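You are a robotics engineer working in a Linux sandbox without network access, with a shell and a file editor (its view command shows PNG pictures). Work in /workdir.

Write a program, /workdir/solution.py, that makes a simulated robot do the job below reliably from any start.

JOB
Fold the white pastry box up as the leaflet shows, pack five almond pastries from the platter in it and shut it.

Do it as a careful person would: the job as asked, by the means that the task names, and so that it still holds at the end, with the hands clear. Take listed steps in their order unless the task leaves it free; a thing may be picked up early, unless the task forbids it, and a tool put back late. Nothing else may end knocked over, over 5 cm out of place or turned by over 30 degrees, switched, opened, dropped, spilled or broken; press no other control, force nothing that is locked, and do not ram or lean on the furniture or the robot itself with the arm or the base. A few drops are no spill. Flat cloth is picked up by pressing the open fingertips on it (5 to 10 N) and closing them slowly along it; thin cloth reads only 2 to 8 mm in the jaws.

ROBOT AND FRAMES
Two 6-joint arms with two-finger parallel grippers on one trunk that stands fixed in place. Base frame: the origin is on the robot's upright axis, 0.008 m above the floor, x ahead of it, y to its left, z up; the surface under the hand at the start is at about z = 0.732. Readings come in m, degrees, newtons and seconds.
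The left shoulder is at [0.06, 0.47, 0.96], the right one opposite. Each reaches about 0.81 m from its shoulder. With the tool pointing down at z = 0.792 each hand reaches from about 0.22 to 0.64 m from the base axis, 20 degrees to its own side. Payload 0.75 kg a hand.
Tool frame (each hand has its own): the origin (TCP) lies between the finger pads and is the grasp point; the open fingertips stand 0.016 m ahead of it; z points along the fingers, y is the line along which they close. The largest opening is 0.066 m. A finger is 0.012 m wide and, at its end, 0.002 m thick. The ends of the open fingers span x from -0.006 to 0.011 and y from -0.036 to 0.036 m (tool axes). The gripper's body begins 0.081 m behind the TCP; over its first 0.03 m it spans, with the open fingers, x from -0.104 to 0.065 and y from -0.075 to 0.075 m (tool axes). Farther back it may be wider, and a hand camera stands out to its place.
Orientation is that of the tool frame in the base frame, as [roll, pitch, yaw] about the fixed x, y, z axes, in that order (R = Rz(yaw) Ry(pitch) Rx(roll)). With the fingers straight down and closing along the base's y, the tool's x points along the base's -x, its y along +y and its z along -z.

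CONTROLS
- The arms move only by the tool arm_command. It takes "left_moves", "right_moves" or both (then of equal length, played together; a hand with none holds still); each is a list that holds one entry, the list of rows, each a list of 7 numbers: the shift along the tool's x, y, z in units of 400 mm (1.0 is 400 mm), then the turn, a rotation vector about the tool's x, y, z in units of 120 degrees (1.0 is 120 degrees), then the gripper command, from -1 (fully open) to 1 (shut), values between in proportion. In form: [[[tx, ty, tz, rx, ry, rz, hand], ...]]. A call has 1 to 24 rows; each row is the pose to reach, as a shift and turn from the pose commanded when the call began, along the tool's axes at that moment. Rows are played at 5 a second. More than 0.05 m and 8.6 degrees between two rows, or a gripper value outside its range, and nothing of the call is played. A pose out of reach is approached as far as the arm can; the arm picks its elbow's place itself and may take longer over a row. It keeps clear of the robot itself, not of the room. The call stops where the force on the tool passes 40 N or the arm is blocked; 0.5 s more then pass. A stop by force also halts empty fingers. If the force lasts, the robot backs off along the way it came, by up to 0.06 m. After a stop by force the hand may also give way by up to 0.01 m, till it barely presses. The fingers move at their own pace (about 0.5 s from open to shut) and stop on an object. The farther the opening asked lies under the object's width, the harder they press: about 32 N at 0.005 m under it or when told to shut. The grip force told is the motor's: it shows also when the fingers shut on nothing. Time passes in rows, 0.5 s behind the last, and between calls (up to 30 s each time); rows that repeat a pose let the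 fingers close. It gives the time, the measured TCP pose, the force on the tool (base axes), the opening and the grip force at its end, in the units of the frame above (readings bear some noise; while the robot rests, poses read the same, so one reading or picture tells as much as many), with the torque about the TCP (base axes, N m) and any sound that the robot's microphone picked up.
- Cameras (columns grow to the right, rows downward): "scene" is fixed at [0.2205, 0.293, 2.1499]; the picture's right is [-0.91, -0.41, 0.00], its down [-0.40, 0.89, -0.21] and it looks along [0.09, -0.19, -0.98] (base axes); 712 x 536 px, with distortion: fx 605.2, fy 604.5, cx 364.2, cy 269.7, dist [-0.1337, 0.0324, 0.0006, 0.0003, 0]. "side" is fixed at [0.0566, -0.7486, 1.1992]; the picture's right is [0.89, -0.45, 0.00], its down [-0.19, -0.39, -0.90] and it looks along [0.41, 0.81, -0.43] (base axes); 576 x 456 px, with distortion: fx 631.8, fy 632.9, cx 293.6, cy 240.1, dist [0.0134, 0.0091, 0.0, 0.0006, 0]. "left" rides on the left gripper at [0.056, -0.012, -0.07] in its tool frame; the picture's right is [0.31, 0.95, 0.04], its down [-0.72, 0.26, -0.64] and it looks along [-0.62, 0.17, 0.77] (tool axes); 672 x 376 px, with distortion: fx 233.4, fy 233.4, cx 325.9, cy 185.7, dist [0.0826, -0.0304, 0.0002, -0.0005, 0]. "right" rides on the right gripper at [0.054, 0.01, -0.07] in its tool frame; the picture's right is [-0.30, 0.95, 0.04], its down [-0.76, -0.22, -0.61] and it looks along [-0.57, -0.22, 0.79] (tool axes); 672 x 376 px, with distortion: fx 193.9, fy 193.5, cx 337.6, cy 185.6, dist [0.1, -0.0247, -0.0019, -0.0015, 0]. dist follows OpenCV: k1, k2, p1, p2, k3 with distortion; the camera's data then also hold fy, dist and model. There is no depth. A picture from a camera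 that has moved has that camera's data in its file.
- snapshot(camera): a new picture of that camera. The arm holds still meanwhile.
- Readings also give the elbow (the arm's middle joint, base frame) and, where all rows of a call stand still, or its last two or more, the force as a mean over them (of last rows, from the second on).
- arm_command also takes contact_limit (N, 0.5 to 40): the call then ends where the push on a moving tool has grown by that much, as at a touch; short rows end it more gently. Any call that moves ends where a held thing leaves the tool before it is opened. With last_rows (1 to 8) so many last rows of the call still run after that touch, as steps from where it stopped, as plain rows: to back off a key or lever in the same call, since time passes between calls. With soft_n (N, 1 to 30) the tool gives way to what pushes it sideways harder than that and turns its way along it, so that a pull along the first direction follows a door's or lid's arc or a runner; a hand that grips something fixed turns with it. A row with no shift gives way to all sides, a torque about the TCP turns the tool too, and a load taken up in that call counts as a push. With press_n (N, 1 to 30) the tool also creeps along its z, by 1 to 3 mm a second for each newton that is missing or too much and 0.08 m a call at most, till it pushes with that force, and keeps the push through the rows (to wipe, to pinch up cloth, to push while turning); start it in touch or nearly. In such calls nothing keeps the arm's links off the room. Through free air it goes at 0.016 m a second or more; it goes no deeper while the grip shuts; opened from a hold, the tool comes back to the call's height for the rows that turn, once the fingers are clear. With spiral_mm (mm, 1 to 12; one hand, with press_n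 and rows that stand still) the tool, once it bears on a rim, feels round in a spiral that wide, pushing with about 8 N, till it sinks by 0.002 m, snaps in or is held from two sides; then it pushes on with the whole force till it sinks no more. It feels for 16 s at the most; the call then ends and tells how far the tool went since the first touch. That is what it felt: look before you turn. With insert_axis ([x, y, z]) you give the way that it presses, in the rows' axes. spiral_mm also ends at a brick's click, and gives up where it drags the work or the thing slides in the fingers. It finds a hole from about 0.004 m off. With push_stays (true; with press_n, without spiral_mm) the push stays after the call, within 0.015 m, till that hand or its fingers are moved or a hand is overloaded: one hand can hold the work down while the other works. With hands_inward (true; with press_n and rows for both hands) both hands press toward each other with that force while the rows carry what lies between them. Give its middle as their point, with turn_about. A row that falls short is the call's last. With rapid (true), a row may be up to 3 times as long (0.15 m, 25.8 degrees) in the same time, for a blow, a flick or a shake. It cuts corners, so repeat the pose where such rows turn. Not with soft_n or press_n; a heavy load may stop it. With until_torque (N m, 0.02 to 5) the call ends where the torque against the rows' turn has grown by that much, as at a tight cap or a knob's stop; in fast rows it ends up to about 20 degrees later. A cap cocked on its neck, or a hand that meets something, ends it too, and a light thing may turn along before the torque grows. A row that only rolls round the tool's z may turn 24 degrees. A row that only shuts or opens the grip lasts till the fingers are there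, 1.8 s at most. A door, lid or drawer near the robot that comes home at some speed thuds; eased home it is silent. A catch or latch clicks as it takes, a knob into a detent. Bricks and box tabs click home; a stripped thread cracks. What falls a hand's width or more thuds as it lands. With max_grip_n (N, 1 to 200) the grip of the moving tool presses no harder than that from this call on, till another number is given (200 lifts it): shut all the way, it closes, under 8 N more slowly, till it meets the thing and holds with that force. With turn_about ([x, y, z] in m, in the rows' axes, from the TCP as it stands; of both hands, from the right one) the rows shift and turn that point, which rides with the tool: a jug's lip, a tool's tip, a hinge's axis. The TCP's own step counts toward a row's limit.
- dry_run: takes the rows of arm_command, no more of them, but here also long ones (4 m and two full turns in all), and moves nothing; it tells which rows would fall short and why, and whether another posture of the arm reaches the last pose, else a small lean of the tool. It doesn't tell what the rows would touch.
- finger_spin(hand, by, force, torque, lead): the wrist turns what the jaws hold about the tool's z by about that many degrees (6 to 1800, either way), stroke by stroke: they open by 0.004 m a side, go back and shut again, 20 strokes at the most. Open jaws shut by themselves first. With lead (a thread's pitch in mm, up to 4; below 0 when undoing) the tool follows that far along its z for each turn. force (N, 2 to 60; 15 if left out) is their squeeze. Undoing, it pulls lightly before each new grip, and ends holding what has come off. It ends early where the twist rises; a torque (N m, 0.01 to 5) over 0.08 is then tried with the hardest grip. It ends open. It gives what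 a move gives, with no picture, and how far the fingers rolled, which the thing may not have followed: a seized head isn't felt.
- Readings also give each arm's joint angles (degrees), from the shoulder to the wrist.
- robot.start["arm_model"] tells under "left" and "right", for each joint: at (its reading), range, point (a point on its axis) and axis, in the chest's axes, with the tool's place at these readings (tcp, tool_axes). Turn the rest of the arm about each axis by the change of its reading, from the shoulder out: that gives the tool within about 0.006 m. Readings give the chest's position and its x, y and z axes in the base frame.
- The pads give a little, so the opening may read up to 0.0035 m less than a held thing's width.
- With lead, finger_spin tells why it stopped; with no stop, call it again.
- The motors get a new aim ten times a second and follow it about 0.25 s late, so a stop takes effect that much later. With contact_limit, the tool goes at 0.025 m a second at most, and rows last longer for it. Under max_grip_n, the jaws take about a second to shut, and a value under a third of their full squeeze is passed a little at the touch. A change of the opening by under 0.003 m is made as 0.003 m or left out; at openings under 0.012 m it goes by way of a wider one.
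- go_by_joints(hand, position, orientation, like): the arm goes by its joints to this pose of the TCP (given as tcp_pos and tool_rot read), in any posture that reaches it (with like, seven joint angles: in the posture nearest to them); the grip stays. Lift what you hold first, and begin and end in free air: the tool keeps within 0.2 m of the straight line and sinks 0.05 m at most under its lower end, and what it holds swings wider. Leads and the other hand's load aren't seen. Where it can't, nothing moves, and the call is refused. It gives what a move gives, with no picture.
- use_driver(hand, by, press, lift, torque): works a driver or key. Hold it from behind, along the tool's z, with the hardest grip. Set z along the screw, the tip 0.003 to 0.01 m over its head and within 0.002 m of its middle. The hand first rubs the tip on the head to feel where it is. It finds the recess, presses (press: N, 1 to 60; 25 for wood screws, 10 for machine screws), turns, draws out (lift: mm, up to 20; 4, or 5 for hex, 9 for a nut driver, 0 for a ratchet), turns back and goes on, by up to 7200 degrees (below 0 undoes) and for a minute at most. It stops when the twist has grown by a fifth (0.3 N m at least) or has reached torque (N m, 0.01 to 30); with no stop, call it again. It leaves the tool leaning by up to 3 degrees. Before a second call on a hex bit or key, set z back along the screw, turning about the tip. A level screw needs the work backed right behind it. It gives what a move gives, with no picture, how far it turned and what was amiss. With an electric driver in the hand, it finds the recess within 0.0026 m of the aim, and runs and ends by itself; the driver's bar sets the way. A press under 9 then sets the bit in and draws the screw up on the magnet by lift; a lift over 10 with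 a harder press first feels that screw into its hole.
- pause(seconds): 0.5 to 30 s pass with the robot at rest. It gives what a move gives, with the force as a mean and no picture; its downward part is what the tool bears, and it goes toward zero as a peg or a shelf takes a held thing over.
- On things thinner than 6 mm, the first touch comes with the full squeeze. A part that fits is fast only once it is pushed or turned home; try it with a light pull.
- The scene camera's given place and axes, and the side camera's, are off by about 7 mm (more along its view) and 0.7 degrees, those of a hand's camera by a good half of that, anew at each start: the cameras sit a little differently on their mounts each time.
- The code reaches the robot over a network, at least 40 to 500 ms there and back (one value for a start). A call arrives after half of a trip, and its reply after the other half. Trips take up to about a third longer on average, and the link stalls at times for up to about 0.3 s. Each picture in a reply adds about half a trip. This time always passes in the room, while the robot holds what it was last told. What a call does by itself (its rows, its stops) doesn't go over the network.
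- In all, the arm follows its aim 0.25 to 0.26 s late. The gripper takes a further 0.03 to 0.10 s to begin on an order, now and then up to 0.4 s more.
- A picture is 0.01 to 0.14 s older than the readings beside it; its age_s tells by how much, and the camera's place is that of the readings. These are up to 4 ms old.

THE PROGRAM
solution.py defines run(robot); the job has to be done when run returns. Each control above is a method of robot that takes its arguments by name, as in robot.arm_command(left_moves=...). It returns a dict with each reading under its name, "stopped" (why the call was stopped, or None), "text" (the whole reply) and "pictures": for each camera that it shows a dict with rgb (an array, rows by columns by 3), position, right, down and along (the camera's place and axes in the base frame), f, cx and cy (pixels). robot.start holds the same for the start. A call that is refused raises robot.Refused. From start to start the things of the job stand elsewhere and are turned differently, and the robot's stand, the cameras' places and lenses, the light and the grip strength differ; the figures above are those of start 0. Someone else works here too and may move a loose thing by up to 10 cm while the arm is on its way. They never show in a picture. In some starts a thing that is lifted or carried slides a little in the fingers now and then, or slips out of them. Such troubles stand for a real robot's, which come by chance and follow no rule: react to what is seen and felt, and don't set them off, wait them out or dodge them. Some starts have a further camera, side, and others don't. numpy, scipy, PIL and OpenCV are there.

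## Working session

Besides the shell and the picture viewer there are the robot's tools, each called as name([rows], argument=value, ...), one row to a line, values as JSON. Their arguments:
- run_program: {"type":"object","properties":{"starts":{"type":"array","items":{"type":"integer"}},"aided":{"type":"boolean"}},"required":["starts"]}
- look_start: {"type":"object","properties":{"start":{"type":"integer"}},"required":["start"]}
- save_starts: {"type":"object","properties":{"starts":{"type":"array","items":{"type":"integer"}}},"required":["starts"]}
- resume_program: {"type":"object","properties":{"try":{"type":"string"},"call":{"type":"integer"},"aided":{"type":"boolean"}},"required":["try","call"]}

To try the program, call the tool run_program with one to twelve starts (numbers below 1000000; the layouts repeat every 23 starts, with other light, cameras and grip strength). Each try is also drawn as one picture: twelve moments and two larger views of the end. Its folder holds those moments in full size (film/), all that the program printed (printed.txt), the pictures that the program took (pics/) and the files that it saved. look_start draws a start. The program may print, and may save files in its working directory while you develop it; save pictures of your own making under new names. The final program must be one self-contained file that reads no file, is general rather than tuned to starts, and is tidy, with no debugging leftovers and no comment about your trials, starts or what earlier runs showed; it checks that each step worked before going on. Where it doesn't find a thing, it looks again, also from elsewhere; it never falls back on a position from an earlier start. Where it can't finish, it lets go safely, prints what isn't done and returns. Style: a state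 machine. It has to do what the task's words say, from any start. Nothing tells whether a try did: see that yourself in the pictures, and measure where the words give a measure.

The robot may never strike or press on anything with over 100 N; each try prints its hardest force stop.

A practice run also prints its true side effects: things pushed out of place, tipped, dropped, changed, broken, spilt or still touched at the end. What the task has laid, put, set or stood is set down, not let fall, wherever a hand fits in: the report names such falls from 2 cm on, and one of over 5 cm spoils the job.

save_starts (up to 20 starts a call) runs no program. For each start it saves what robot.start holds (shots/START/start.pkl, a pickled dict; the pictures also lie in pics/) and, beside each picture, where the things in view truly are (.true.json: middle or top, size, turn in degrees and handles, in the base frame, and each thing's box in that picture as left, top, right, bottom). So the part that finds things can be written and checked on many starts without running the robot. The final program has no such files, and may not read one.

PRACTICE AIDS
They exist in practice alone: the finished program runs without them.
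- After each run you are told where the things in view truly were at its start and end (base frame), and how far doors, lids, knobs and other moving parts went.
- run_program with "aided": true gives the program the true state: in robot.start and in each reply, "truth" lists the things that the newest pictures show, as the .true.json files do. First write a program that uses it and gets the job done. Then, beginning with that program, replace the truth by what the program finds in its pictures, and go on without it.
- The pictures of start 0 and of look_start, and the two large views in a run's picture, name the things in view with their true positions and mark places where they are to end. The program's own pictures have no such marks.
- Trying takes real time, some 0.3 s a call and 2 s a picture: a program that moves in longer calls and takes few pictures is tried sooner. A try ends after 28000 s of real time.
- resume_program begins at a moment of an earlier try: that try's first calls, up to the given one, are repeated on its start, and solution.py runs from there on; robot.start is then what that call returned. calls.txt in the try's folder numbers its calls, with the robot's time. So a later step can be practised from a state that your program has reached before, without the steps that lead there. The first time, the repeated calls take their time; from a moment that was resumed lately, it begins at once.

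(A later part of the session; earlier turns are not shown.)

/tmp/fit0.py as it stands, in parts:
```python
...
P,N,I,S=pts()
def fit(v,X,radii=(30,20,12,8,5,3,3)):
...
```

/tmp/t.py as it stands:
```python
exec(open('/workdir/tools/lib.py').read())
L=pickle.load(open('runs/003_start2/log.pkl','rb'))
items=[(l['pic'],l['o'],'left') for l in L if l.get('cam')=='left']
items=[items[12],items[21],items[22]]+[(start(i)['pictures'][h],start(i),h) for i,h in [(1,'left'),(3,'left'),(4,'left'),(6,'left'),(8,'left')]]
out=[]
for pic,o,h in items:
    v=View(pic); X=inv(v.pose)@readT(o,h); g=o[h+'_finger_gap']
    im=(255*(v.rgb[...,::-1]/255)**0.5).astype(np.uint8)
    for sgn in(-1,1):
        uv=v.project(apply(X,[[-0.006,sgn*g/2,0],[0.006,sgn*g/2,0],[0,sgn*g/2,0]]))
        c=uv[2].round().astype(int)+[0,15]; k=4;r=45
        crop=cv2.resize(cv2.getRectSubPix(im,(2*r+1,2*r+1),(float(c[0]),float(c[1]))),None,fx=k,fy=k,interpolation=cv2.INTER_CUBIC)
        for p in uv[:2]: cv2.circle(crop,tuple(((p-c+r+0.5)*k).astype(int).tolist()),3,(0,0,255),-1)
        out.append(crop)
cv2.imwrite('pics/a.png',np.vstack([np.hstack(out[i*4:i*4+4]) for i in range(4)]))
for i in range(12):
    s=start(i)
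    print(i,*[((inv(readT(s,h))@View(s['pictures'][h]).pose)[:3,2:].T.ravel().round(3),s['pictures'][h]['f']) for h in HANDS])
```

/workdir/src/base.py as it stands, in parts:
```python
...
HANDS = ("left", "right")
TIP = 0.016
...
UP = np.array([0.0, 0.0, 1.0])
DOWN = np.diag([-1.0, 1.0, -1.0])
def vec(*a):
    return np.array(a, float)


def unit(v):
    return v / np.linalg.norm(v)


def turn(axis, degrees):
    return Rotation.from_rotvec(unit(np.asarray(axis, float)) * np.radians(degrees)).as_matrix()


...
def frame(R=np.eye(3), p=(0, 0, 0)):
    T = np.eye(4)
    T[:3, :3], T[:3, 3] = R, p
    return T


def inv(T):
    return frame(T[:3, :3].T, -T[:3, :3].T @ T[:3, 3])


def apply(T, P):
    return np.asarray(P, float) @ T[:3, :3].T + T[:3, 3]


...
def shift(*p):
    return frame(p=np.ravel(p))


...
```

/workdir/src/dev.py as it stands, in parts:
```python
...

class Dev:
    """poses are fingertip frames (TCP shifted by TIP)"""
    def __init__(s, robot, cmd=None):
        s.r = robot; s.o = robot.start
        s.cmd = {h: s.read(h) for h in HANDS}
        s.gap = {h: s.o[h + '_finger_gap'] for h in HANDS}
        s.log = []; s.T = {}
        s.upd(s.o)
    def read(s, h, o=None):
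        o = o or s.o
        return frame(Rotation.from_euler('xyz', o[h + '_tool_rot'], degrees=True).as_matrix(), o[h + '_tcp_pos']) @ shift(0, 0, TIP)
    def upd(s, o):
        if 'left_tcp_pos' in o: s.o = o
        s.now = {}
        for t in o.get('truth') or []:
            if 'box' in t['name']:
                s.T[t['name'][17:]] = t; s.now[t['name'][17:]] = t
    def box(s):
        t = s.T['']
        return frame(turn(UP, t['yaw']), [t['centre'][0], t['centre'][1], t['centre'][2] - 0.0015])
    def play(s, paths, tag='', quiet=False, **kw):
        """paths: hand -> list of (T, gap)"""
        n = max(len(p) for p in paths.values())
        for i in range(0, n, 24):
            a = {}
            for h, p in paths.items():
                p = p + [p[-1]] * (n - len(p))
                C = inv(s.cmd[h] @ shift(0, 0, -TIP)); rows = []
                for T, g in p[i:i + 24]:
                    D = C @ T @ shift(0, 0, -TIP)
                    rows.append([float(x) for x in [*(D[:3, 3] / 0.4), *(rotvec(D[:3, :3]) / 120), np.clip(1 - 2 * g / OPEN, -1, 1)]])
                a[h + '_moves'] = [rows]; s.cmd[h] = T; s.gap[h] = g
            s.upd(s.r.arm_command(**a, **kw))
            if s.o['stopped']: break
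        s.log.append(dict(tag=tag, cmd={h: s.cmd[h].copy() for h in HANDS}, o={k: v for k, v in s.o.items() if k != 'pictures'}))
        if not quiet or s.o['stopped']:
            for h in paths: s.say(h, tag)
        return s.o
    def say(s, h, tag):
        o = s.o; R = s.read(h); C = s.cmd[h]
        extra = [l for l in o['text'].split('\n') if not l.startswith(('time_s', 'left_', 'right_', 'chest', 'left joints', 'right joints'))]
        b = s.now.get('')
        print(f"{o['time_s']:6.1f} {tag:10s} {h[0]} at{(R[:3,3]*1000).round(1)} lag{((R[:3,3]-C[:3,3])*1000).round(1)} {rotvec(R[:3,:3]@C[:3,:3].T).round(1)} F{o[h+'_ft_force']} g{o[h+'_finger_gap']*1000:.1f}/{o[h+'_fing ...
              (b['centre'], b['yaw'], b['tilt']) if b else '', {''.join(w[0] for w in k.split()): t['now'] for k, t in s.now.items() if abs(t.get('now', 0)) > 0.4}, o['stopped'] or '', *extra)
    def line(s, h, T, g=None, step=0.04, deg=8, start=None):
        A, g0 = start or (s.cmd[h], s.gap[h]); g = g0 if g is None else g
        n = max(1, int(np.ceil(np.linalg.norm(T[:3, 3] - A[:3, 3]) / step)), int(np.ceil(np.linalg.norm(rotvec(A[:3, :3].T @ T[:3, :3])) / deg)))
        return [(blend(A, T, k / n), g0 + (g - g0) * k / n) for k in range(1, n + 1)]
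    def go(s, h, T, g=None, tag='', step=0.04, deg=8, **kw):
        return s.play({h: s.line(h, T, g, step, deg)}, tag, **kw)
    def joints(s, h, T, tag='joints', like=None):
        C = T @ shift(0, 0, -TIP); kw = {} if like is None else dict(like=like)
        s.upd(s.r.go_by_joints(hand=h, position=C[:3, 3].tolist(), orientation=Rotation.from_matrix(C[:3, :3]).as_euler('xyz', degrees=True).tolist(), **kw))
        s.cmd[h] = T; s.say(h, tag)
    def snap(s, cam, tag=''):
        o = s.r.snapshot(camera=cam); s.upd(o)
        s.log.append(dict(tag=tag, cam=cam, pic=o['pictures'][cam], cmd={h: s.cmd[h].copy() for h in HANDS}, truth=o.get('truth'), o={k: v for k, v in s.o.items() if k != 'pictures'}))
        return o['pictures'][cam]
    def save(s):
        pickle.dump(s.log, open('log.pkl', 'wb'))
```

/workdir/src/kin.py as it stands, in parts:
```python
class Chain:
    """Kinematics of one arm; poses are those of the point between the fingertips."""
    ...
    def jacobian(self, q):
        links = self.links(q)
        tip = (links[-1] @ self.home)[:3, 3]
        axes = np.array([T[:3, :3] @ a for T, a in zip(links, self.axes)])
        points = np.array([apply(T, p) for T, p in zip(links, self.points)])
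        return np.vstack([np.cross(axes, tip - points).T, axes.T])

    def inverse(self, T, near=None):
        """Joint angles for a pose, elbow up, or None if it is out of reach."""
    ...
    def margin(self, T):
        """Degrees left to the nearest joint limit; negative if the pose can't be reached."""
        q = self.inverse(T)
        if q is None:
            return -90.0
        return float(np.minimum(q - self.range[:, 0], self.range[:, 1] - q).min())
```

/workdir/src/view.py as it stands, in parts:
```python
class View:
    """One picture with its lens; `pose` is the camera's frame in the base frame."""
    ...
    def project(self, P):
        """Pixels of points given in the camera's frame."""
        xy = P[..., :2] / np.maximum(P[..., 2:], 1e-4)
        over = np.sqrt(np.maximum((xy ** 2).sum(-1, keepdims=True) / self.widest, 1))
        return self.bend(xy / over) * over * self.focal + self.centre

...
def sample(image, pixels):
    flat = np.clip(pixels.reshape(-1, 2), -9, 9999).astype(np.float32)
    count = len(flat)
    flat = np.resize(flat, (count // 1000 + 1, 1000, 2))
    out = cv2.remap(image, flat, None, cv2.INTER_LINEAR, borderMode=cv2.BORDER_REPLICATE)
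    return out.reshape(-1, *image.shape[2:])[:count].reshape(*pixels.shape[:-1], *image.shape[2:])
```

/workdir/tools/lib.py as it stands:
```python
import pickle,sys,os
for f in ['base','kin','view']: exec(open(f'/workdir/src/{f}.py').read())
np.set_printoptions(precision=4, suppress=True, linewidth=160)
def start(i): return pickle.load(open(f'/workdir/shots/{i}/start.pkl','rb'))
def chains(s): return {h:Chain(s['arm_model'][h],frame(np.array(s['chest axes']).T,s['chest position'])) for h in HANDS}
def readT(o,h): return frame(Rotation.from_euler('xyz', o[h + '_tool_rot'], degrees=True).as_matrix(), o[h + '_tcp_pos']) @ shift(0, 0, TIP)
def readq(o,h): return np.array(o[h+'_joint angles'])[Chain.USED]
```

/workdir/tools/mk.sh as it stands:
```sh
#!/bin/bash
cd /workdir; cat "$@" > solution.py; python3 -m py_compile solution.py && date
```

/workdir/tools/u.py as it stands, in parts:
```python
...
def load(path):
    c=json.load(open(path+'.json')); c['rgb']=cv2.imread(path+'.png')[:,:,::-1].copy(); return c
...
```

View /workdir/pics/a.png

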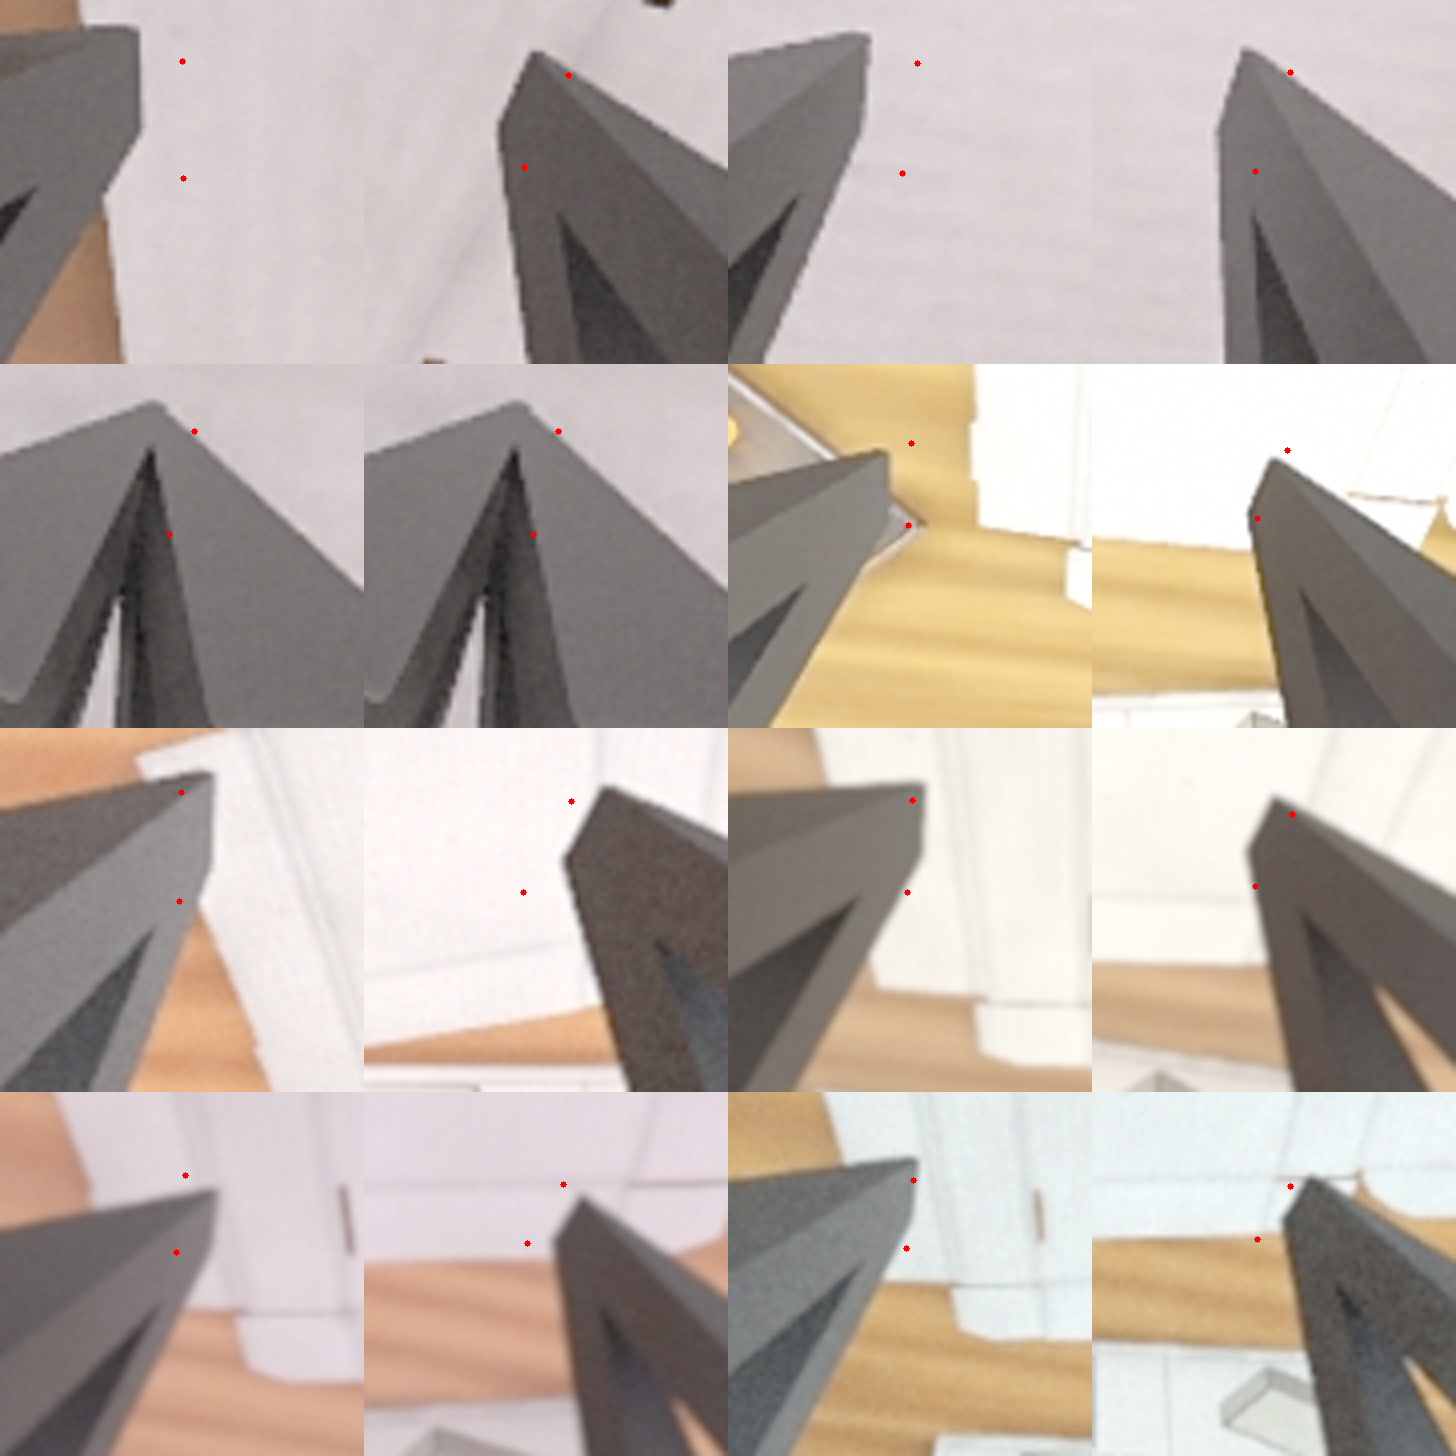

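```bash
cd /workdir && cat > /tmp/fing.py <<'EOF'
exec(open('/workdir/tools/lib.py').read())
L=pickle.load(open('runs/003_start2/log.pkl','rb'))
it=[(l['pic'],l['o'],'left') for l in L if l.get('cam')=='left']
groups=[[it[12],it[21],it[9]]]+[[(start(i)['pictures'][h],start(i),h)] for i in range(12) for h in HANDS if (i,h)!=(2,'left')]
def model(m,g):
    xa,xb,y0,t,d1x,d1y,d2x,d2y=m
    P=[];Tn=[];S=[]
    for sg in(-1,1):
        f=vec(1,sg,1)
        A=vec(xa,g/2+y0,0);B=vec(xb,g/2+y0,0);Ao=vec(xa,g/2+y0+t,0)
        for a,b,n,side in((Ao+0.028*vec(d1x,d1y,-1),Ao+0.002*vec(d1x,d1y,-1),14,1),(A+(B-A)*.2,A+(B-A)*.8,7,1),(B+0.002*vec(d2x,d2y,-1),B+0.03*vec(d2x,d2y,-1),14,1)):
            for s in np.linspace(0,1,n): P.append((a+(b-a)*s)*f);Tn.append(unit(b-a)*f*sg)
    return np.array(P),np.array(Tn)
D=lambda x:frame(Rotation.from_rotvec(x[:3]).as_matrix(),x[3:])
m=vec(-0.005,0.005,0,0.002,-0.25,0.4,0.25,0.1); E=np.zeros((len(groups),6))
data=[]
for gi,G in enumerate(groups):
    for pic,o,h in G:
        v=View(pic); X=inv(v.pose)@readT(o,h); g=o[h+'_finger_gap']; lum=cv2.GaussianBlur(v.rgb[...,0],(0,0),0.7)
        data.append((gi,v,X,g,lum))
def edges(v,X,g,lum,r):
    P,Tn=model(m,g); uv=v.project(apply(X,P)); tt=v.project(apply(X,P+1e-4*Tn))-uv
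    n=np.stack([-tt[:,1],tt[:,0]],1); n/=np.linalg.norm(n,axis=1,keepdims=True)
    if r==0: return (np.minimum(sample(lum,uv+3*n),130)-np.minimum(sample(lum,uv-3*n),130)).sum()
    s=np.arange(-r-1,r+1.01,0.25); G=uv[:,None]+n[:,None]*s[None,:,None]
    b=sample(lum,G); gg=-(b[:,:-8]-b[:,8:]); s=s[4:-4]; k=gg.argmax(1); gm=gg.max(1)
    w=np.clip(gg-0.6*gm[:,None],0,None)*(np.abs(s[None]-s[k][:,None])<2); off=(w*s).sum(1)/(w.sum(1)+1e-9)
    return uv+n*off[:,None],n,gm>15
for gi,v,X,g,lum in data:
    c=[(edges(v,shift(x,y,0)@X,g,lum,0),x,y) for x in np.arange(-.008,.0081,.001) for y in np.arange(-.008,.0081,.001)]
    E[gi,3:5]=max(c)[1:]
for r in(8,5,3,2):
    obs=[edges(v,D(E[gi])@X,g,lum,r) for gi,v,X,g,lum in data]
    def f(x):
        mm=x[:8];EE=x[8:].reshape(-1,6); c={}
        return np.concatenate([((v.project(apply(D(EE[gi])@X,c[g] if g in c else c.setdefault(g,model(mm,g)[0])))-t)*n).sum(1)[ok] for (gi,v,X,g,lum),(t,n,ok) in zip(data,obs)]+[(EE*0.5/vec(.004,.004,.004,.003,.003,.004)).ravel()])
    o=optimize.least_squares(f,np.r_[m,E.ravel()],loss='soft_l1',f_scale=1,x_scale='jac',max_nfev=12)
    m=o.x[:8];E=o.x[8:].reshape(-1,6); print(m*1000,np.median(abs(o.fun)))
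E[:,:3]=np.degrees(E[:,:3]);E[:,3:]*=1000
print(E[:6].round(2),E.mean(0),E.std(0))
EOF
time python3 /tmp/fing.py
```

```text
[  -6.8658   10.4128    0.5594    1.0797 -251.2759  469.5428 -135.3928  185.0511] 0.8453431582440922
[  -6.9345   10.7225    0.5983    1.0444 -259.1583  463.9673 -165.0948  166.8411] 0.9604959973987757
[  -1.7211   13.4605   -0.9736   -3.0232 -279.6343  504.3297 -203.7715   86.7789] 0.5627854190483941
[  -1.8628   14.1257   -0.8666   -3.2535 -262.3881  493.2503 -236.6234   75.9918] 0.39740968111311276
[[ 0.   -0.    0.    0.   -0.   -7.43]
 [ 0.04 -0.08  0.11 -6.2   0.8  -5.16]
 [ 0.06 -0.15 -0.38  8.82  5.   -9.2 ]
 [ 0.11  0.01 -0.06  9.01 -9.19 -2.67]
 [-0.18 -0.22  4.05 -3.53 -7.89  9.28]
 [-0.9  -0.18  0.1  -3.56 -0.8   0.66]] [-0.003  -0.0194  0.3502 -0.3351  1.1838 -2.6386] [0.3477 0.1383 1.1569 6.9316 5.4157 7.4214]
real	0m19.927s
user	0m23.549s
sys	0m0.216s
```

```bash
cd /workdir && sed -n '1,/E\[gi,3:5\]/p' /tmp/fing.py > /tmp/t.py && cat >> /tmp/t.py <<'EOF'
out=[]
for gi,v,X,g,lum in data[:1]+data[3:8]:
    im=(255*(v.rgb[...,::-1]/255)**0.5).astype(np.uint8).copy()
    for p in v.project(apply(D(E[gi])@X,model(m,g)[0])): cv2.circle(im,tuple(p.round().astype(int).tolist()),1,(0,0,255),-1)
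    out.append(im[60:300,90:560]); print(E[gi])
cv2.imwrite('pics/a.png',np.vstack([np.hstack(out[i*3:i*3+3]) for i in range(2)]))
EOF
python3 /tmp/t.py
```

```text
[0.    0.    0.    0.006 0.007 0.   ]
[ 0.     0.     0.    -0.008  0.002  0.   ]
[0.    0.    0.    0.008 0.003 0.   ]
[ 0.     0.     0.     0.006 -0.007  0.   ]
[ 0.     0.     0.    -0.006 -0.002  0.   ]
[ 0.     0.     0.    -0.006  0.006  0.   ]
```

View /workdir/pics/a.png

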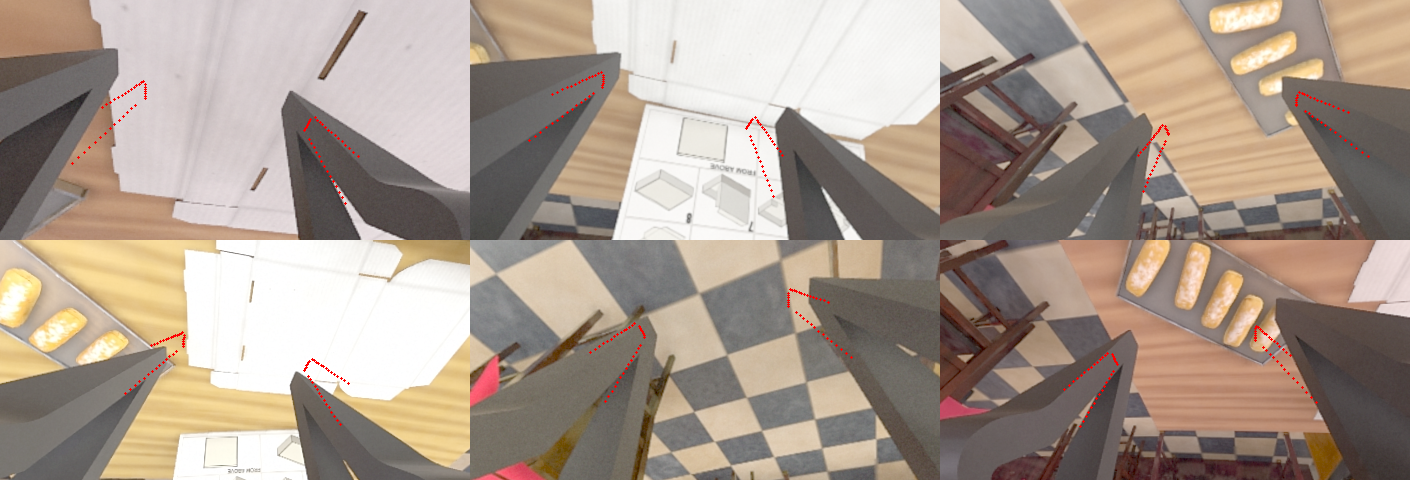

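```bash
cd /workdir && sed -i 's/^m=vec(.*); E=/m=vec(0.005,-0.005,0,0.002,0.25,0.5,-0.25,0.05); E=/' /tmp/fing.py && python3 /tmp/fing.py
```

```text
[   5.2823   -4.7307   -0.0442    1.9795  225.9462  363.0964 -320.4022   81.399 ] 0.23838747594264184
[   5.3974   -4.545    -0.1049    1.7031  229.4237  372.6619 -342.7646   91.8063] 0.17665198467103316
[  10.4457    0.2685   -0.3311    0.823   223.7216  380.7428 -334.1193   87.3476] 0.1579537021059801
[  10.5835    0.2878   -0.3645    0.4521  215.051   402.7715 -333.8439   87.529 ] 0.14672256640522252
[[ 0.23  2.25  0.16 -8.85  0.91  1.48]
 [-0.2   0.12  0.59  3.38  1.22 -1.52]
 [-0.03  0.05 -0.    0.33  1.5  -2.42]
 [-0.26 -0.01 -0.01 -3.15  3.79  1.24]
 [-0.25 -0.18  1.06  1.15 -1.11 -3.1 ]
 [ 0.    0.23 -0.06  3.99 -0.98  4.84]] [-0.0156  0.0412  0.1998  0.1719  0.4354  1.03  ] [0.1579 0.4738 0.3183 2.6857 1.812  4.036 ]
```

```bash
cd /workdir && python3 - <<'EOF'
s=open('src/dev.py').read()
s=s.replace('''class Dev:''','''_out = open('out.txt', 'w')
def P(*a): print(*a, file=_out, flush=True)

class Dev:''')
s=s.replace('''        print(f"{o[''','''        P(f"{o[''')
s=s.replace('''        s.upd(s.o)
''','''        s.upd(s.o)
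        s.chain = {h: Chain(s.o['arm_model'][h], frame(np.array(s.o['chest axes']).T, s.o['chest position'])) for h in HANDS}
''')
s=s.replace('''                    D = C @ T''','''                    assert s.chain[h].margin(T) > 0.5, (tag, T, s.chain[h].inverse(T))
                    D = C @ T''')
s=s.replace('''            if s.o['stopped']: break''','''            if s.o['stopped']:
                for h in paths: s.cmd[h] = s.read(h)
                break''')
s=s.replace("o['stopped'] or '', *extra","*extra")
open('src/dev.py','w').write(s)
EOF
cat > exp/e2.py <<'EOF'
def run(robot):
    d=Dev(robot); B=d.box()
    rng=np.random.default_rng(0)
    try:
      for h in HANDS:
        d.joints(h,frame(DOWN,d.read(h)[:3,3]+vec(0.01,0,0.01)))
        cam=inv(d.read(h,robot.start))@View(robot.start['pictures'][h]).pose
        n=0
        while n<(20 if h=='left' else 10):
            R=turn([1,0,0],rng.uniform(-40,40)if h=='left' else rng.uniform(-10,70))@turn([0,1,0],rng.uniform(-40,30))@turn(UP,rng.uniform(-150,150))@DOWN
            p=vec(rng.uniform(-.1,.05),rng.uniform(-.15,.3) if h=='left' else rng.uniform(-.3,-.1),rng.uniform(.09,.2))
            T=B@frame(R,p); q=d.chain[h].inverse(T)
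            if d.chain[h].margin(T)<8 or q[4]<25 or abs(q[3])>80: continue
            C=frame(R,p)@cam; a=C[:3,2]-0.4*C[:3,1]; hit=C[:3,3]-a*C[2,3]/a[2]
            if a[2]>-0.6 or abs(hit[0])>0.1 or not -0.17<hit[1]<0.25: continue
            if min(d.chain[h].margin(t) for t,g in d.line(h,T))<3 or min(d.chain[h].inverse(t)[4] for t,g in d.line(h,T))<15 or abs(q[5]-d.chain[h].inverse(d.cmd[h])[5])>150: continue
            d.go(h,T,tag='view'); d.snap(h,'view'); n+=1
        if h=='left':
            d.joints(h,B@frame(DOWN,(0,0,0.15)))
            T=B@frame(turn([0,1,0],10)@DOWN,(-0.1,-0.05,0.1))
            for g in(0.066,0.05,0.03,0.015,0.0): d.go(h,T,g); d.go(h,T,g); d.snap(h,'gap')
            for z in [0.04,0.02,0.015,0.01,0.005,0,-0.005,-0.01,-0.015,-0.01,-0.005,0,0.005,0.01,0.015,0.02,0.03]:
                d.go(h,B@frame(DOWN,(-0.10,-0.12,z)),0.0,tag=f'z{z}')
                if d.o['stopped']: break
                if z in(0.015,0.005,-0.005,-0.01,-0.015): d.snap(h,'press')
            d.go(h,B@frame(DOWN,(-0.10,-0.12,0.2)))
            d.go(h,frame(DOWN,(0.4,0.5,1.0)))
    finally: d.save()
EOF
tools/mk.sh src/base.py src/kin.py src/view.py src/dev.py exp/e2.py
```

```text
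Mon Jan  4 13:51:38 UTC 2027
```

run_program(starts=[2,6,9], aided=true)

```text
start 2: the program ran to its end; ended at 138 s after 93 calls; force stops 1, the hardest at 40 N; side effects: none; picture: runs/004_start2/film.png
truly, at the start (base frame, m): white pastry box middle [0.411, 0.2, 0.741], turned 0.0 degrees; almond pastry middle [0.442, -0.242, 0.756], turned -24.0 degrees; white pastry box inside top [0.411, 0.201, 0.743], turned 0.0 degrees; almond pastry middle [0.414, -0.311, 0.756], turned 137.0 degrees; almond pastry middle [0.486, -0.195, 0.756], turned -28.0 degrees; almond pastry middle [0.548, -0.107, 0.756], turned -23.0 degrees; almond pastry middle [0.532, -0.158, 0.756], turned 157.0 degrees; white pastry box left front ear middle [0.274, 0.083, 0.741], turned to -0.0 degrees (shut 90.0, open 0.0); white pastry box front wall middle [0.41, 0.083, 0.741], turned to -0.0 degrees (shut 90.0, open 0.0); white pastry box wall top middle [0.41, 0.055, 0.741], turned to -0.0 degrees (shut 90.0, open 0.0); white pastry box left side middle [0.275, 0.201, 0.741], turned to 0.0 degrees (shut 90.0, open 0.0); white pastry box inner wall middle [0.41, 0.028, 0.741], turned to -0.0 degrees (shut 90.0, open 0.0); platter middle [0.49, -0.202, 0.745], turned 145.0 degrees; white pastry box left back ear middle [0.276, 0.316, 0.741], turned to 0.0 degrees (shut 90.0, open 0.0); white pastry box back wall middle [0.412, 0.316, 0.741], turned to -0.0 degrees (shut 90.0, open 0.0); white pastry box right front ear middle [0.546, 0.081, 0.741], turned to -0.0 degrees (shut 90.0, open 0.0)
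truly, at the end (base frame, m): white pastry box middle [0.413, 0.195, 0.741], turned 0.0 degrees; almond pastry middle [0.442, -0.242, 0.756], turned -24.0 degrees; white pastry box inside top [0.413, 0.197, 0.743], turned 0.0 degrees; almond pastry middle [0.414, -0.311, 0.756], turned 137.0 degrees; almond pastry middle [0.486, -0.195, 0.756], turned -28.0 degrees; almond pastry middle [0.548, -0.107, 0.756], turned -23.0 degrees; almond pastry middle [0.532, -0.158, 0.756], turned 157.0 degrees; white pastry box front wall middle [0.412, 0.079, 0.741], turned to -0.0 degrees (shut 90.0, open 0.0); white pastry box wall top middle [0.412, 0.051, 0.741], turned to 0.3 degrees (shut 90.0, open 0.0); white pastry box inner wall middle [0.412, 0.024, 0.742], turned to 0.0 degrees (shut 90.0, open 0.0); white pastry box left front ear middle [0.276, 0.079, 0.741], turned to 0.0 degrees (shut 90.0, open 0.0); white pastry box left side middle [0.277, 0.196, 0.741], turned to 0.0 degrees (shut 90.0, open 0.0); white pastry box right front ear middle [0.548, 0.077, 0.741], turned to 0.0 degrees (shut 90.0, open 0.0); white pastry box right side middle [0.549, 0.195, 0.741], turned to -0.0 degrees (shut 90.0, open 0.0); white pastry box back wall middle [0.414, 0.312, 0.741], turned to -0.0 degrees (shut 90.0, open 0.0); white pastry box left back ear middle [0.278, 0.312, 0.741], turned to 0.0 degrees (shut 90.0, open 0.0)
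truly, parts that move: white pastry box left front ear turns from 90 (shut) to 0 (open) degrees: -0 at the start, -0 to -0 on the way, 0 at the end; white pastry box front wall turns from 90 (shut) to 0 (open) degrees: -0 at the start, -0 to -0 on the way, -0 at the end; white pastry box wall top turns from 90 (shut) to 0 (open) degrees: -0 at the start, -0 to 0.3 on the way, 0.3 at the end; white pastry box left side turns from 90 (shut) to 0 (open) degrees: 0 at the start, 0 to 0 on the way, 0 at the end; white pastry box inner wall turns from 90 (shut) to 0 (open) degrees: -0 at the start, -0 to -0 on the way, 0 at the end; white pastry box left back ear turns from 90 (shut) to 0 (open) degrees: 0 at the start, 0 to 0 on the way, 0 at the end; white pastry box back wall turns from 90 (shut) to 0 (open) degrees: -0 at the start, -0 to -0 on the way, -0 at the end; white pastry box right front ear turns from 90 (shut) to 0 (open) degrees: -0 at the start, -0 to -0 on the way, 0 at the end

start 6: the program ran to its end; ended at 125 s after 106 calls; force stops 0; side effects: none; picture: runs/004_start6/film.png
truly, at the start (base frame, m): white pastry box middle [0.418, 0.187, 0.738], turned 16.0 degrees; almond pastry middle [0.377, -0.11, 0.751], turned 67.0 degrees; white pastry box inside top [0.417, 0.188, 0.739], turned 16.0 degrees; almond pastry middle [0.448, -0.142, 0.751], turned 63.0 degrees; almond pastry middle [0.552, -0.228, 0.751], turned -116.0 degrees; almond pastry middle [0.49, -0.187, 0.751], turned 72.0 degrees; almond pastry middle [0.612, -0.239, 0.751], turned 53.0 degrees; white pastry box front wall middle [0.449, 0.075, 0.738], turned to -0.0 degrees (shut 90.0, open 0.0); white pastry box left side middle [0.287, 0.149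, 0.738], turned to 0.0 degrees (shut 90.0, open 0.0); white pastry box wall top middle [0.457, 0.048, 0.738], turned to -0.0 degrees (shut 90.0, open 0.0); white pastry box left front ear middle [0.319, 0.036, 0.738], turned to -0.0 degrees (shut 90.0, open 0.0); white pastry box inner wall middle [0.465, 0.022, 0.738], turned to -0.0 degrees (shut 90.0, open 0.0); white pastry box back wall middle [0.386, 0.299, 0.738], turned to -0.0 degrees (shut 90.0, open 0.0); white pastry box right side middle [0.549, 0.224, 0.738], turned to 0.0 degrees (shut 90.0, open 0.0); white pastry box left back ear middle [0.255, 0.261, 0.738], turned to 0.0 degrees (shut 90.0, open 0.0); white pastry box right front ear middle [0.581, 0.111, 0.738], turned to -0.0 degrees (shut 90.0, open 0.0)
truly, at the end (base frame, m): white pastry box middle [0.418, 0.187, 0.738], turned 15.0 degrees; almond pastry middle [0.377, -0.11, 0.751], turned 67.0 degrees; white pastry box inside top [0.417, 0.189, 0.739], turned 15.0 degrees; almond pastry middle [0.448, -0.142, 0.751], turned 63.0 degrees; almond pastry middle [0.552, -0.228, 0.751], turned -116.0 degrees; almond pastry middle [0.49, -0.187, 0.751], turned 72.0 degrees; almond pastry middle [0.612, -0.239, 0.751], turned 53.0 degrees; white pastry box left front ear middle [0.318, 0.038, 0.738], turned to 0.0 degrees (shut 90.0, open 0.0); white pastry box wall top middle [0.456, 0.048, 0.738], turned to 0.2 degrees (shut 90.0, open 0.0); white pastry box inner wall middle [0.464, 0.022, 0.738], turned to -0.0 degrees (shut 90.0, open 0.0); white pastry box front wall middle [0.449, 0.075, 0.738], turned to 0.0 degrees (shut 90.0, open 0.0); white pastry box left side middle [0.287, 0.151, 0.738], turned to 0.0 degrees (shut 90.0, open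 0.0); white pastry box right front ear middle [0.58, 0.11, 0.738], turned to 0.0 degrees (shut 90.0, open 0.0); platter middle [0.492, -0.184, 0.741], turned -115.0 degrees; white pastry box lid flap middle [0.329, 0.509, 0.738], turned to 0.0 degrees (shut 90.0, open 0.0); white pastry box right side middle [0.549, 0.223, 0.738], turned to -0.0 degrees (shut 90.0, open 0.0)
truly, parts that move: white pastry box front wall turns from 90 (shut) to 0 (open) degrees: -0 at the start, -0 to -0 on the way, 0 at the end; white pastry box left side turns from 90 (shut) to 0 (open) degrees: 0 at the start, 0 to 0 on the way, 0 at the end; white pastry box wall top turns from 90 (shut) to 0 (open) degrees: -0 at the start, -0 to 0.2 on the way, 0.2 at the end; white pastry box left front ear turns from 90 (shut) to 0 (open) degrees: -0 at the start, -0 to -0 on the way, 0 at the end; white pastry box inner wall turns from 90 (shut) to 0 (open) degrees: -0 at the start, -0 to -0 on the way, -0 at the end; white pastry box back wall turns from 90 (shut) to 0 (open) degrees: -0 at the start, -0 to -0 on the way, -0 at the end; white pastry box right side turns from 90 (shut) to 0 (open) degrees: 0 at the start, 0 to 0 on the way, -0 at the end; white pastry box left back ear turns from 90 (shut) to 0 (open) degrees: 0 at the start, 0 to 0 on the way, 0 at the end

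start 9: the program ran to its end; ended at 119 s after 106 calls; force stops 0; side effects: none; picture: runs/004_start9/film.png
truly, at the start (base frame, m): white pastry box middle [0.339, 0.092, 0.748], turned 8.0 degrees; almond pastry middle [0.554, -0.187, 0.763], turned -58.0 degrees; white pastry box inside top [0.338, 0.094, 0.75], turned 8.0 degrees; almond pastry middle [0.47, -0.284, 0.763], turned 137.0 degrees; almond pastry middle [0.516, -0.244, 0.763], turned -59.0 degrees; almond pastry middle [0.334, -0.388, 0.763], turned -51.0 degrees; almond pastry middle [0.392, -0.343, 0.763], turned -65.0 degrees; white pastry box front wall middle [0.355, -0.023, 0.748], turned to -0.0 degrees (shut 90.0, open 0.0); white pastry box wall top middle [0.359, -0.05, 0.748], turned to -0.0 degrees (shut 90.0, open 0.0); white pastry box inner wall middle [0.363, -0.077, 0.748], turned to -0.0 degrees (shut 90.0, open 0.0); white pastry box right front ear middle [0.49, -0.005, 0.748], turned to -0.0 degrees (shut 90.0, open 0.0); white pastry box right side middle [0.473, 0.112, 0.748], turned to 0.0 degrees (shut 90.0, open 0.0); white pastry box left front ear middle [0.221, -0.043, 0.748], turned to -0.0 degrees (shut 90.0, open 0.0); white pastry box left side middle [0.204, 0.073, 0.748], turned to 0.0 degrees (shut 90.0, open 0.0); white pastry box back wall middle [0.322, 0.207, 0.748], turned to -0.0 degrees (shut 90.0, open 0.0); white pastry box right back ear middle [0.457, 0.226, 0.748], turned to 0.0 degrees (shut 90.0, open 0.0)
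truly, at the end (base frame, m): white pastry box middle [0.34, 0.088, 0.748], turned 8.0 degrees; almond pastry middle [0.554, -0.187, 0.763], turned -58.0 degrees; white pastry box inside top [0.34, 0.09, 0.75], turned 8.0 degrees; almond pastry middle [0.47, -0.284, 0.763], turned 137.0 degrees; almond pastry middle [0.516, -0.244, 0.763], turned -59.0 degrees; almond pastry middle [0.334, -0.388, 0.763], turned -51.0 degrees; almond pastry middle [0.392, -0.343, 0.763], turned -65.0 degrees; white pastry box inner wall middle [0.365, -0.082, 0.748], turned to 0.0 degrees (shut 90.0, open 0.0); white pastry box wall top middle [0.361, -0.055, 0.748], turned to 0.1 degrees (shut 90.0, open 0.0); white pastry box front wall middle [0.357, -0.027, 0.748], turned to 0.0 degrees (shut 90.0, open 0.0); white pastry box left front ear middle [0.223, -0.048, 0.748], turned to 0.0 degrees (shut 90.0, open 0.0); white pastry box right front ear middle [0.492, -0.009, 0.748], turned to 0.0 degrees (shut 90.0, open 0.0); white pastry box left side middle [0.206, 0.068, 0.748], turned to 0.0 degrees (shut 90.0, open 0.0); white pastry box lid flap middle [0.292, 0.418, 0.748], turned to -0.0 degrees (shut 90.0, open 0.0); platter middle [0.451, -0.29, 0.752], turned -49.0 degrees; white pastry box right lid wing middle [0.432, 0.334, 0.748], turned to 0.0 degrees (shut 90.0, open 0.0)
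truly, parts that move: white pastry box front wall turns from 90 (shut) to 0 (open) degrees: -0 at the start, -0 to -0 on the way, 0 at the end; white pastry box wall top turns from 90 (shut) to 0 (open) degrees: -0 at the start, -0 to 0.1 on the way, 0.1 at the end; white pastry box inner wall turns from 90 (shut) to 0 (open) degrees: -0 at the start, -0 to -0 on the way, 0 at the end; white pastry box right front ear turns from 90 (shut) to 0 (open) degrees: -0 at the start, -0 to -0 on the way, 0 at the end; white pastry box right side turns from 90 (shut) to 0 (open) degrees: 0 at the start, 0 to 0 on the way, -0 at the end; white pastry box left front ear turns from 90 (shut) to 0 (open) degrees: -0 at the start, -0 to -0 on the way, 0 at the end; white pastry box left side turns from 90 (shut) to 0 (open) degrees: 0 at the start, 0 to 0 on the way, 0 at the end; white pastry box back wall turns from 90 (shut) to 0 (open) degrees: -0 at the start, -0.1 to -0 on the way, -0 at the end
```

```bash
cd /workdir && sed -i 's/^half=.*/half=np.array([(0,-195.1),(45,-195.1),(45,-198.2),(78,-198.2),(78,-195.1),(106.4,-195.1),(108.9,-148),(113.5,-148.6),(149,-148.6),(159.2,-130),(159.2,-88.2),(161.1,-88.2),(161.1,88.2),(159.2,88.2),(159.2,126),(149,144.4),(113.5,144.4),(108,146.4),(118,149.5),(128,158),(138.2,171.9),(148.5,191.2),(148.5,291.7),(108.3,307.2),(108.3,314),(102.1,316),(91,355.3),(0,355.3)])\/1000/' /tmp/fit0.py && cat > /tmp/t.py <<'EOF'
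__name__='x'; exec(open('/tmp/fit0.py').read())
Bs=pickle.load(open('tools/boxes.pkl','rb'))
allv={}
for st in(2,6,9):
    s=start(st);C=chains(s);L=pickle.load(open(f'runs/004_start{st}/log.pkl','rb'))
    for h in HANDS:
        c=C[h]; lag=[];tau=[];V=[]
        for l in L:
            o=l['o']; T=readT(o,h); q=c.inverse(T,readq(o,h)); qc=c.inverse(l['cmd'][h],q)
            F=np.array(o[h+'_ft_force']); M=np.array(o[h+'_torque'])+np.cross(-TIP*T[:3,2],F); t=c.jacobian(q).T@np.r_[F,M]
            if l.get('cam')==h:
                v=View(l['pic']); X,ok,res,mm=fit(v,inv(v.pose)@Bs[st])
                V.append(dict(tag=l['tag'],q=q,lag=q-qc,tau=t,T=T,X=X,n=ok.sum(),res=np.median(abs(res)),cam=inv(T)@v.pose,F=F,pts=P[ok],nrm=N[ok],pic=l['pic']))
                if l['tag']=='view': lag.append(q-qc);tau.append(t)
            if st==6 and h=='left' and l['tag'][:1]=='z': print(l['tag'],(T[:3,3]*1000).round(1),(q-qc).round(2),t.round(2),F)
        allv[st,h]=V
        lag=np.array(lag);tau=np.array(tau)
        print(st,h,'lag mean',lag.mean(0).round(2),'sd',lag.std(0).round(2),'tau sd',tau.std(0).round(2),'res',np.round(max(x['res'] for x in V),2))
pickle.dump(allv,open('/tmp/allv.pkl','wb'))
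EOF
python3 /tmp/t.py
```

```text
2 left lag mean [ 0.05  1.14  0.3   0.05  0.01 -0.03] sd [0.21 1.07 0.6  0.42 0.45 0.28] tau sd [0.77 0.76 3.23 0.34 2.08 0.06] res 0.18
2 right lag mean [ 0.01  1.3   0.56 -0.07 -0.14  0.06] sd [0.18 1.17 0.5  0.6  0.27 0.41] tau sd [1.23 1.39 3.55 0.34 2.78 0.04] res 0.1
z0.04 [351.3  50.6 769.9] [-0.26  0.13  1.19  0.49 -0.11 -0.5 ] [-0.15  0.89  3.76  0.02  2.71  0.04] [-6.9 10.3  2.9]
z0.02 [352.6  48.6 751.4] [-0.13  0.39  0.37  0.17  0.36 -0.33] [ 0.05  0.38  2.24  0.07  1.73 -0.02] [-4.3  6.1  2.5]
z0.015 [352.7  48.7 746.1] [-0.15  0.42  0.36  0.17  0.33 -0.34] [-0.55  0.35  2.32 -0.12  1.82  0.02] [-3.6  7.   2.8]
z0.01 [352.9  48.3 741.4] [-0.12  0.4   0.34  0.1   0.24 -0.27] [ 0.1  -0.29  1.99  0.14  1.81  0.02] [-4.6  6.2  4.1]
z0.005 [353.8  47.3 739.9] [-0.15 -0.03  0.42  0.14  0.18 -0.33] [-0.73 -2.42 -0.51 -0.14  0.73  0.02] [0.  2.4 6.1]
z0 [354.2  46.5 739.6] [-0.12 -0.54  0.4   0.11  0.49 -0.28] [-0.35 -4.19  0.48 -0.03  2.18  0.  ] [-4.6  7.8 12.4]
z-0.005 [354.9  45.7 739.5] [-0.13 -1.13  0.5   0.11  0.66 -0.29] [-0.36 -6.5   0.06  0.01  2.75  0.  ] [-6.1 10.  18. ]
z-0.01 [355.6  44.3 739.7] [-0.12 -1.67  0.42  0.12  0.96 -0.28] [-0.15 -7.95  0.66  0.12  3.78  0.  ] [-9.3 13.9 22.8]
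z-0.015 [357.   42.6 739.4] [-0.15 -2.11  0.26  0.16  1.15 -0.33] [-0.76 -9.59  0.63 -0.11  4.35 -0.07] [-10.   17.2  27.1]
z-0.01 [357.1  42.4 739.4] [-0.16 -1.54  0.23  0.2   0.52 -0.36] [-0.18 -7.69  1.14  0.05  3.66 -0.06] [-10.7  16.2  22.1]
z-0.005 [357.1  42.5 739.4] [-0.15 -0.92  0.09  0.16  0.13 -0.33] [-0.18 -5.35  0.72  0.05  2.41 -0.01] [-7.4 11.3 15.1]
z0 [357.   42.5 739.5] [-0.14 -0.37  0.08  0.16 -0.4  -0.33] [-0.27 -3.41 -0.03 -0.08  1.07 -0.05] [-3.5  6.1  8.7]
z0.005 [356.1  43.6 739.7] [-0.12  0.2   0.    0.12 -0.48 -0.28] [-0.19 -3.28 -1.35  0.02 -0.02  0.01] [-0.7  1.6  6.3]
z0.01 [355.   45.5 739.7] [-0.13  0.79 -0.08  0.11 -0.36 -0.29] [ 0.03 -2.53 -1.26  0.06 -0.2  -0.02] [-0.3  0.4  4.5]
z0.015 [353.6  47.3 739.6] [-0.13  1.3   0.03  0.14 -0.45 -0.31] [-0.22 -2.46 -3.84 -0.01 -2.21 -0.  ] [ 5.8 -7.6  0.4]
z0.02 [351.8  49.8 739.8] [-0.13  1.85  0.02  0.17 -0.13 -0.33] [-0.52  0.   -1.89 -0.14 -1.63 -0.  ] [ 4.7 -5.  -3.2]
z0.03 [349.7  53.  741.1] [-0.14  2.78  0.12  0.12 -0.11 -0.22] [-0.68  1.59 -1.18 -0.15 -1.71  0.04] [ 5.  -5.  -6.4]
6 left lag mean [ 0.03  0.96  0.29  0.05 -0.01 -0.04] sd [0.23 0.87 0.47 0.39 0.33 0.38] tau sd [0.71 0.85 2.95 0.3  1.86 0.05] res 0.38
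6 right lag mean [-0.06  1.05  0.56 -0.19 -0.16  0.08] sd [0.13 1.15 0.66 0.34 0.48 0.29] tau sd [1.9  1.48 3.42 0.4  2.74 0.05] res 0.1
9 left lag mean [-0.03  1.19  0.36  0.04 -0.07  0.07] sd [0.23 1.07 0.81 0.41 0.55 0.47] tau sd [0.84 1.14 3.99 0.33 2.49 0.05] res 0.47
9 right lag mean [-0.06  1.54  0.15 -0.25  0.1  -0.08] sd [0.23 1.18 0.78 0.2  0.43 0.42] tau sd [0.99 1.16 3.35 0.52 2.33 0.05] res 0.09
```

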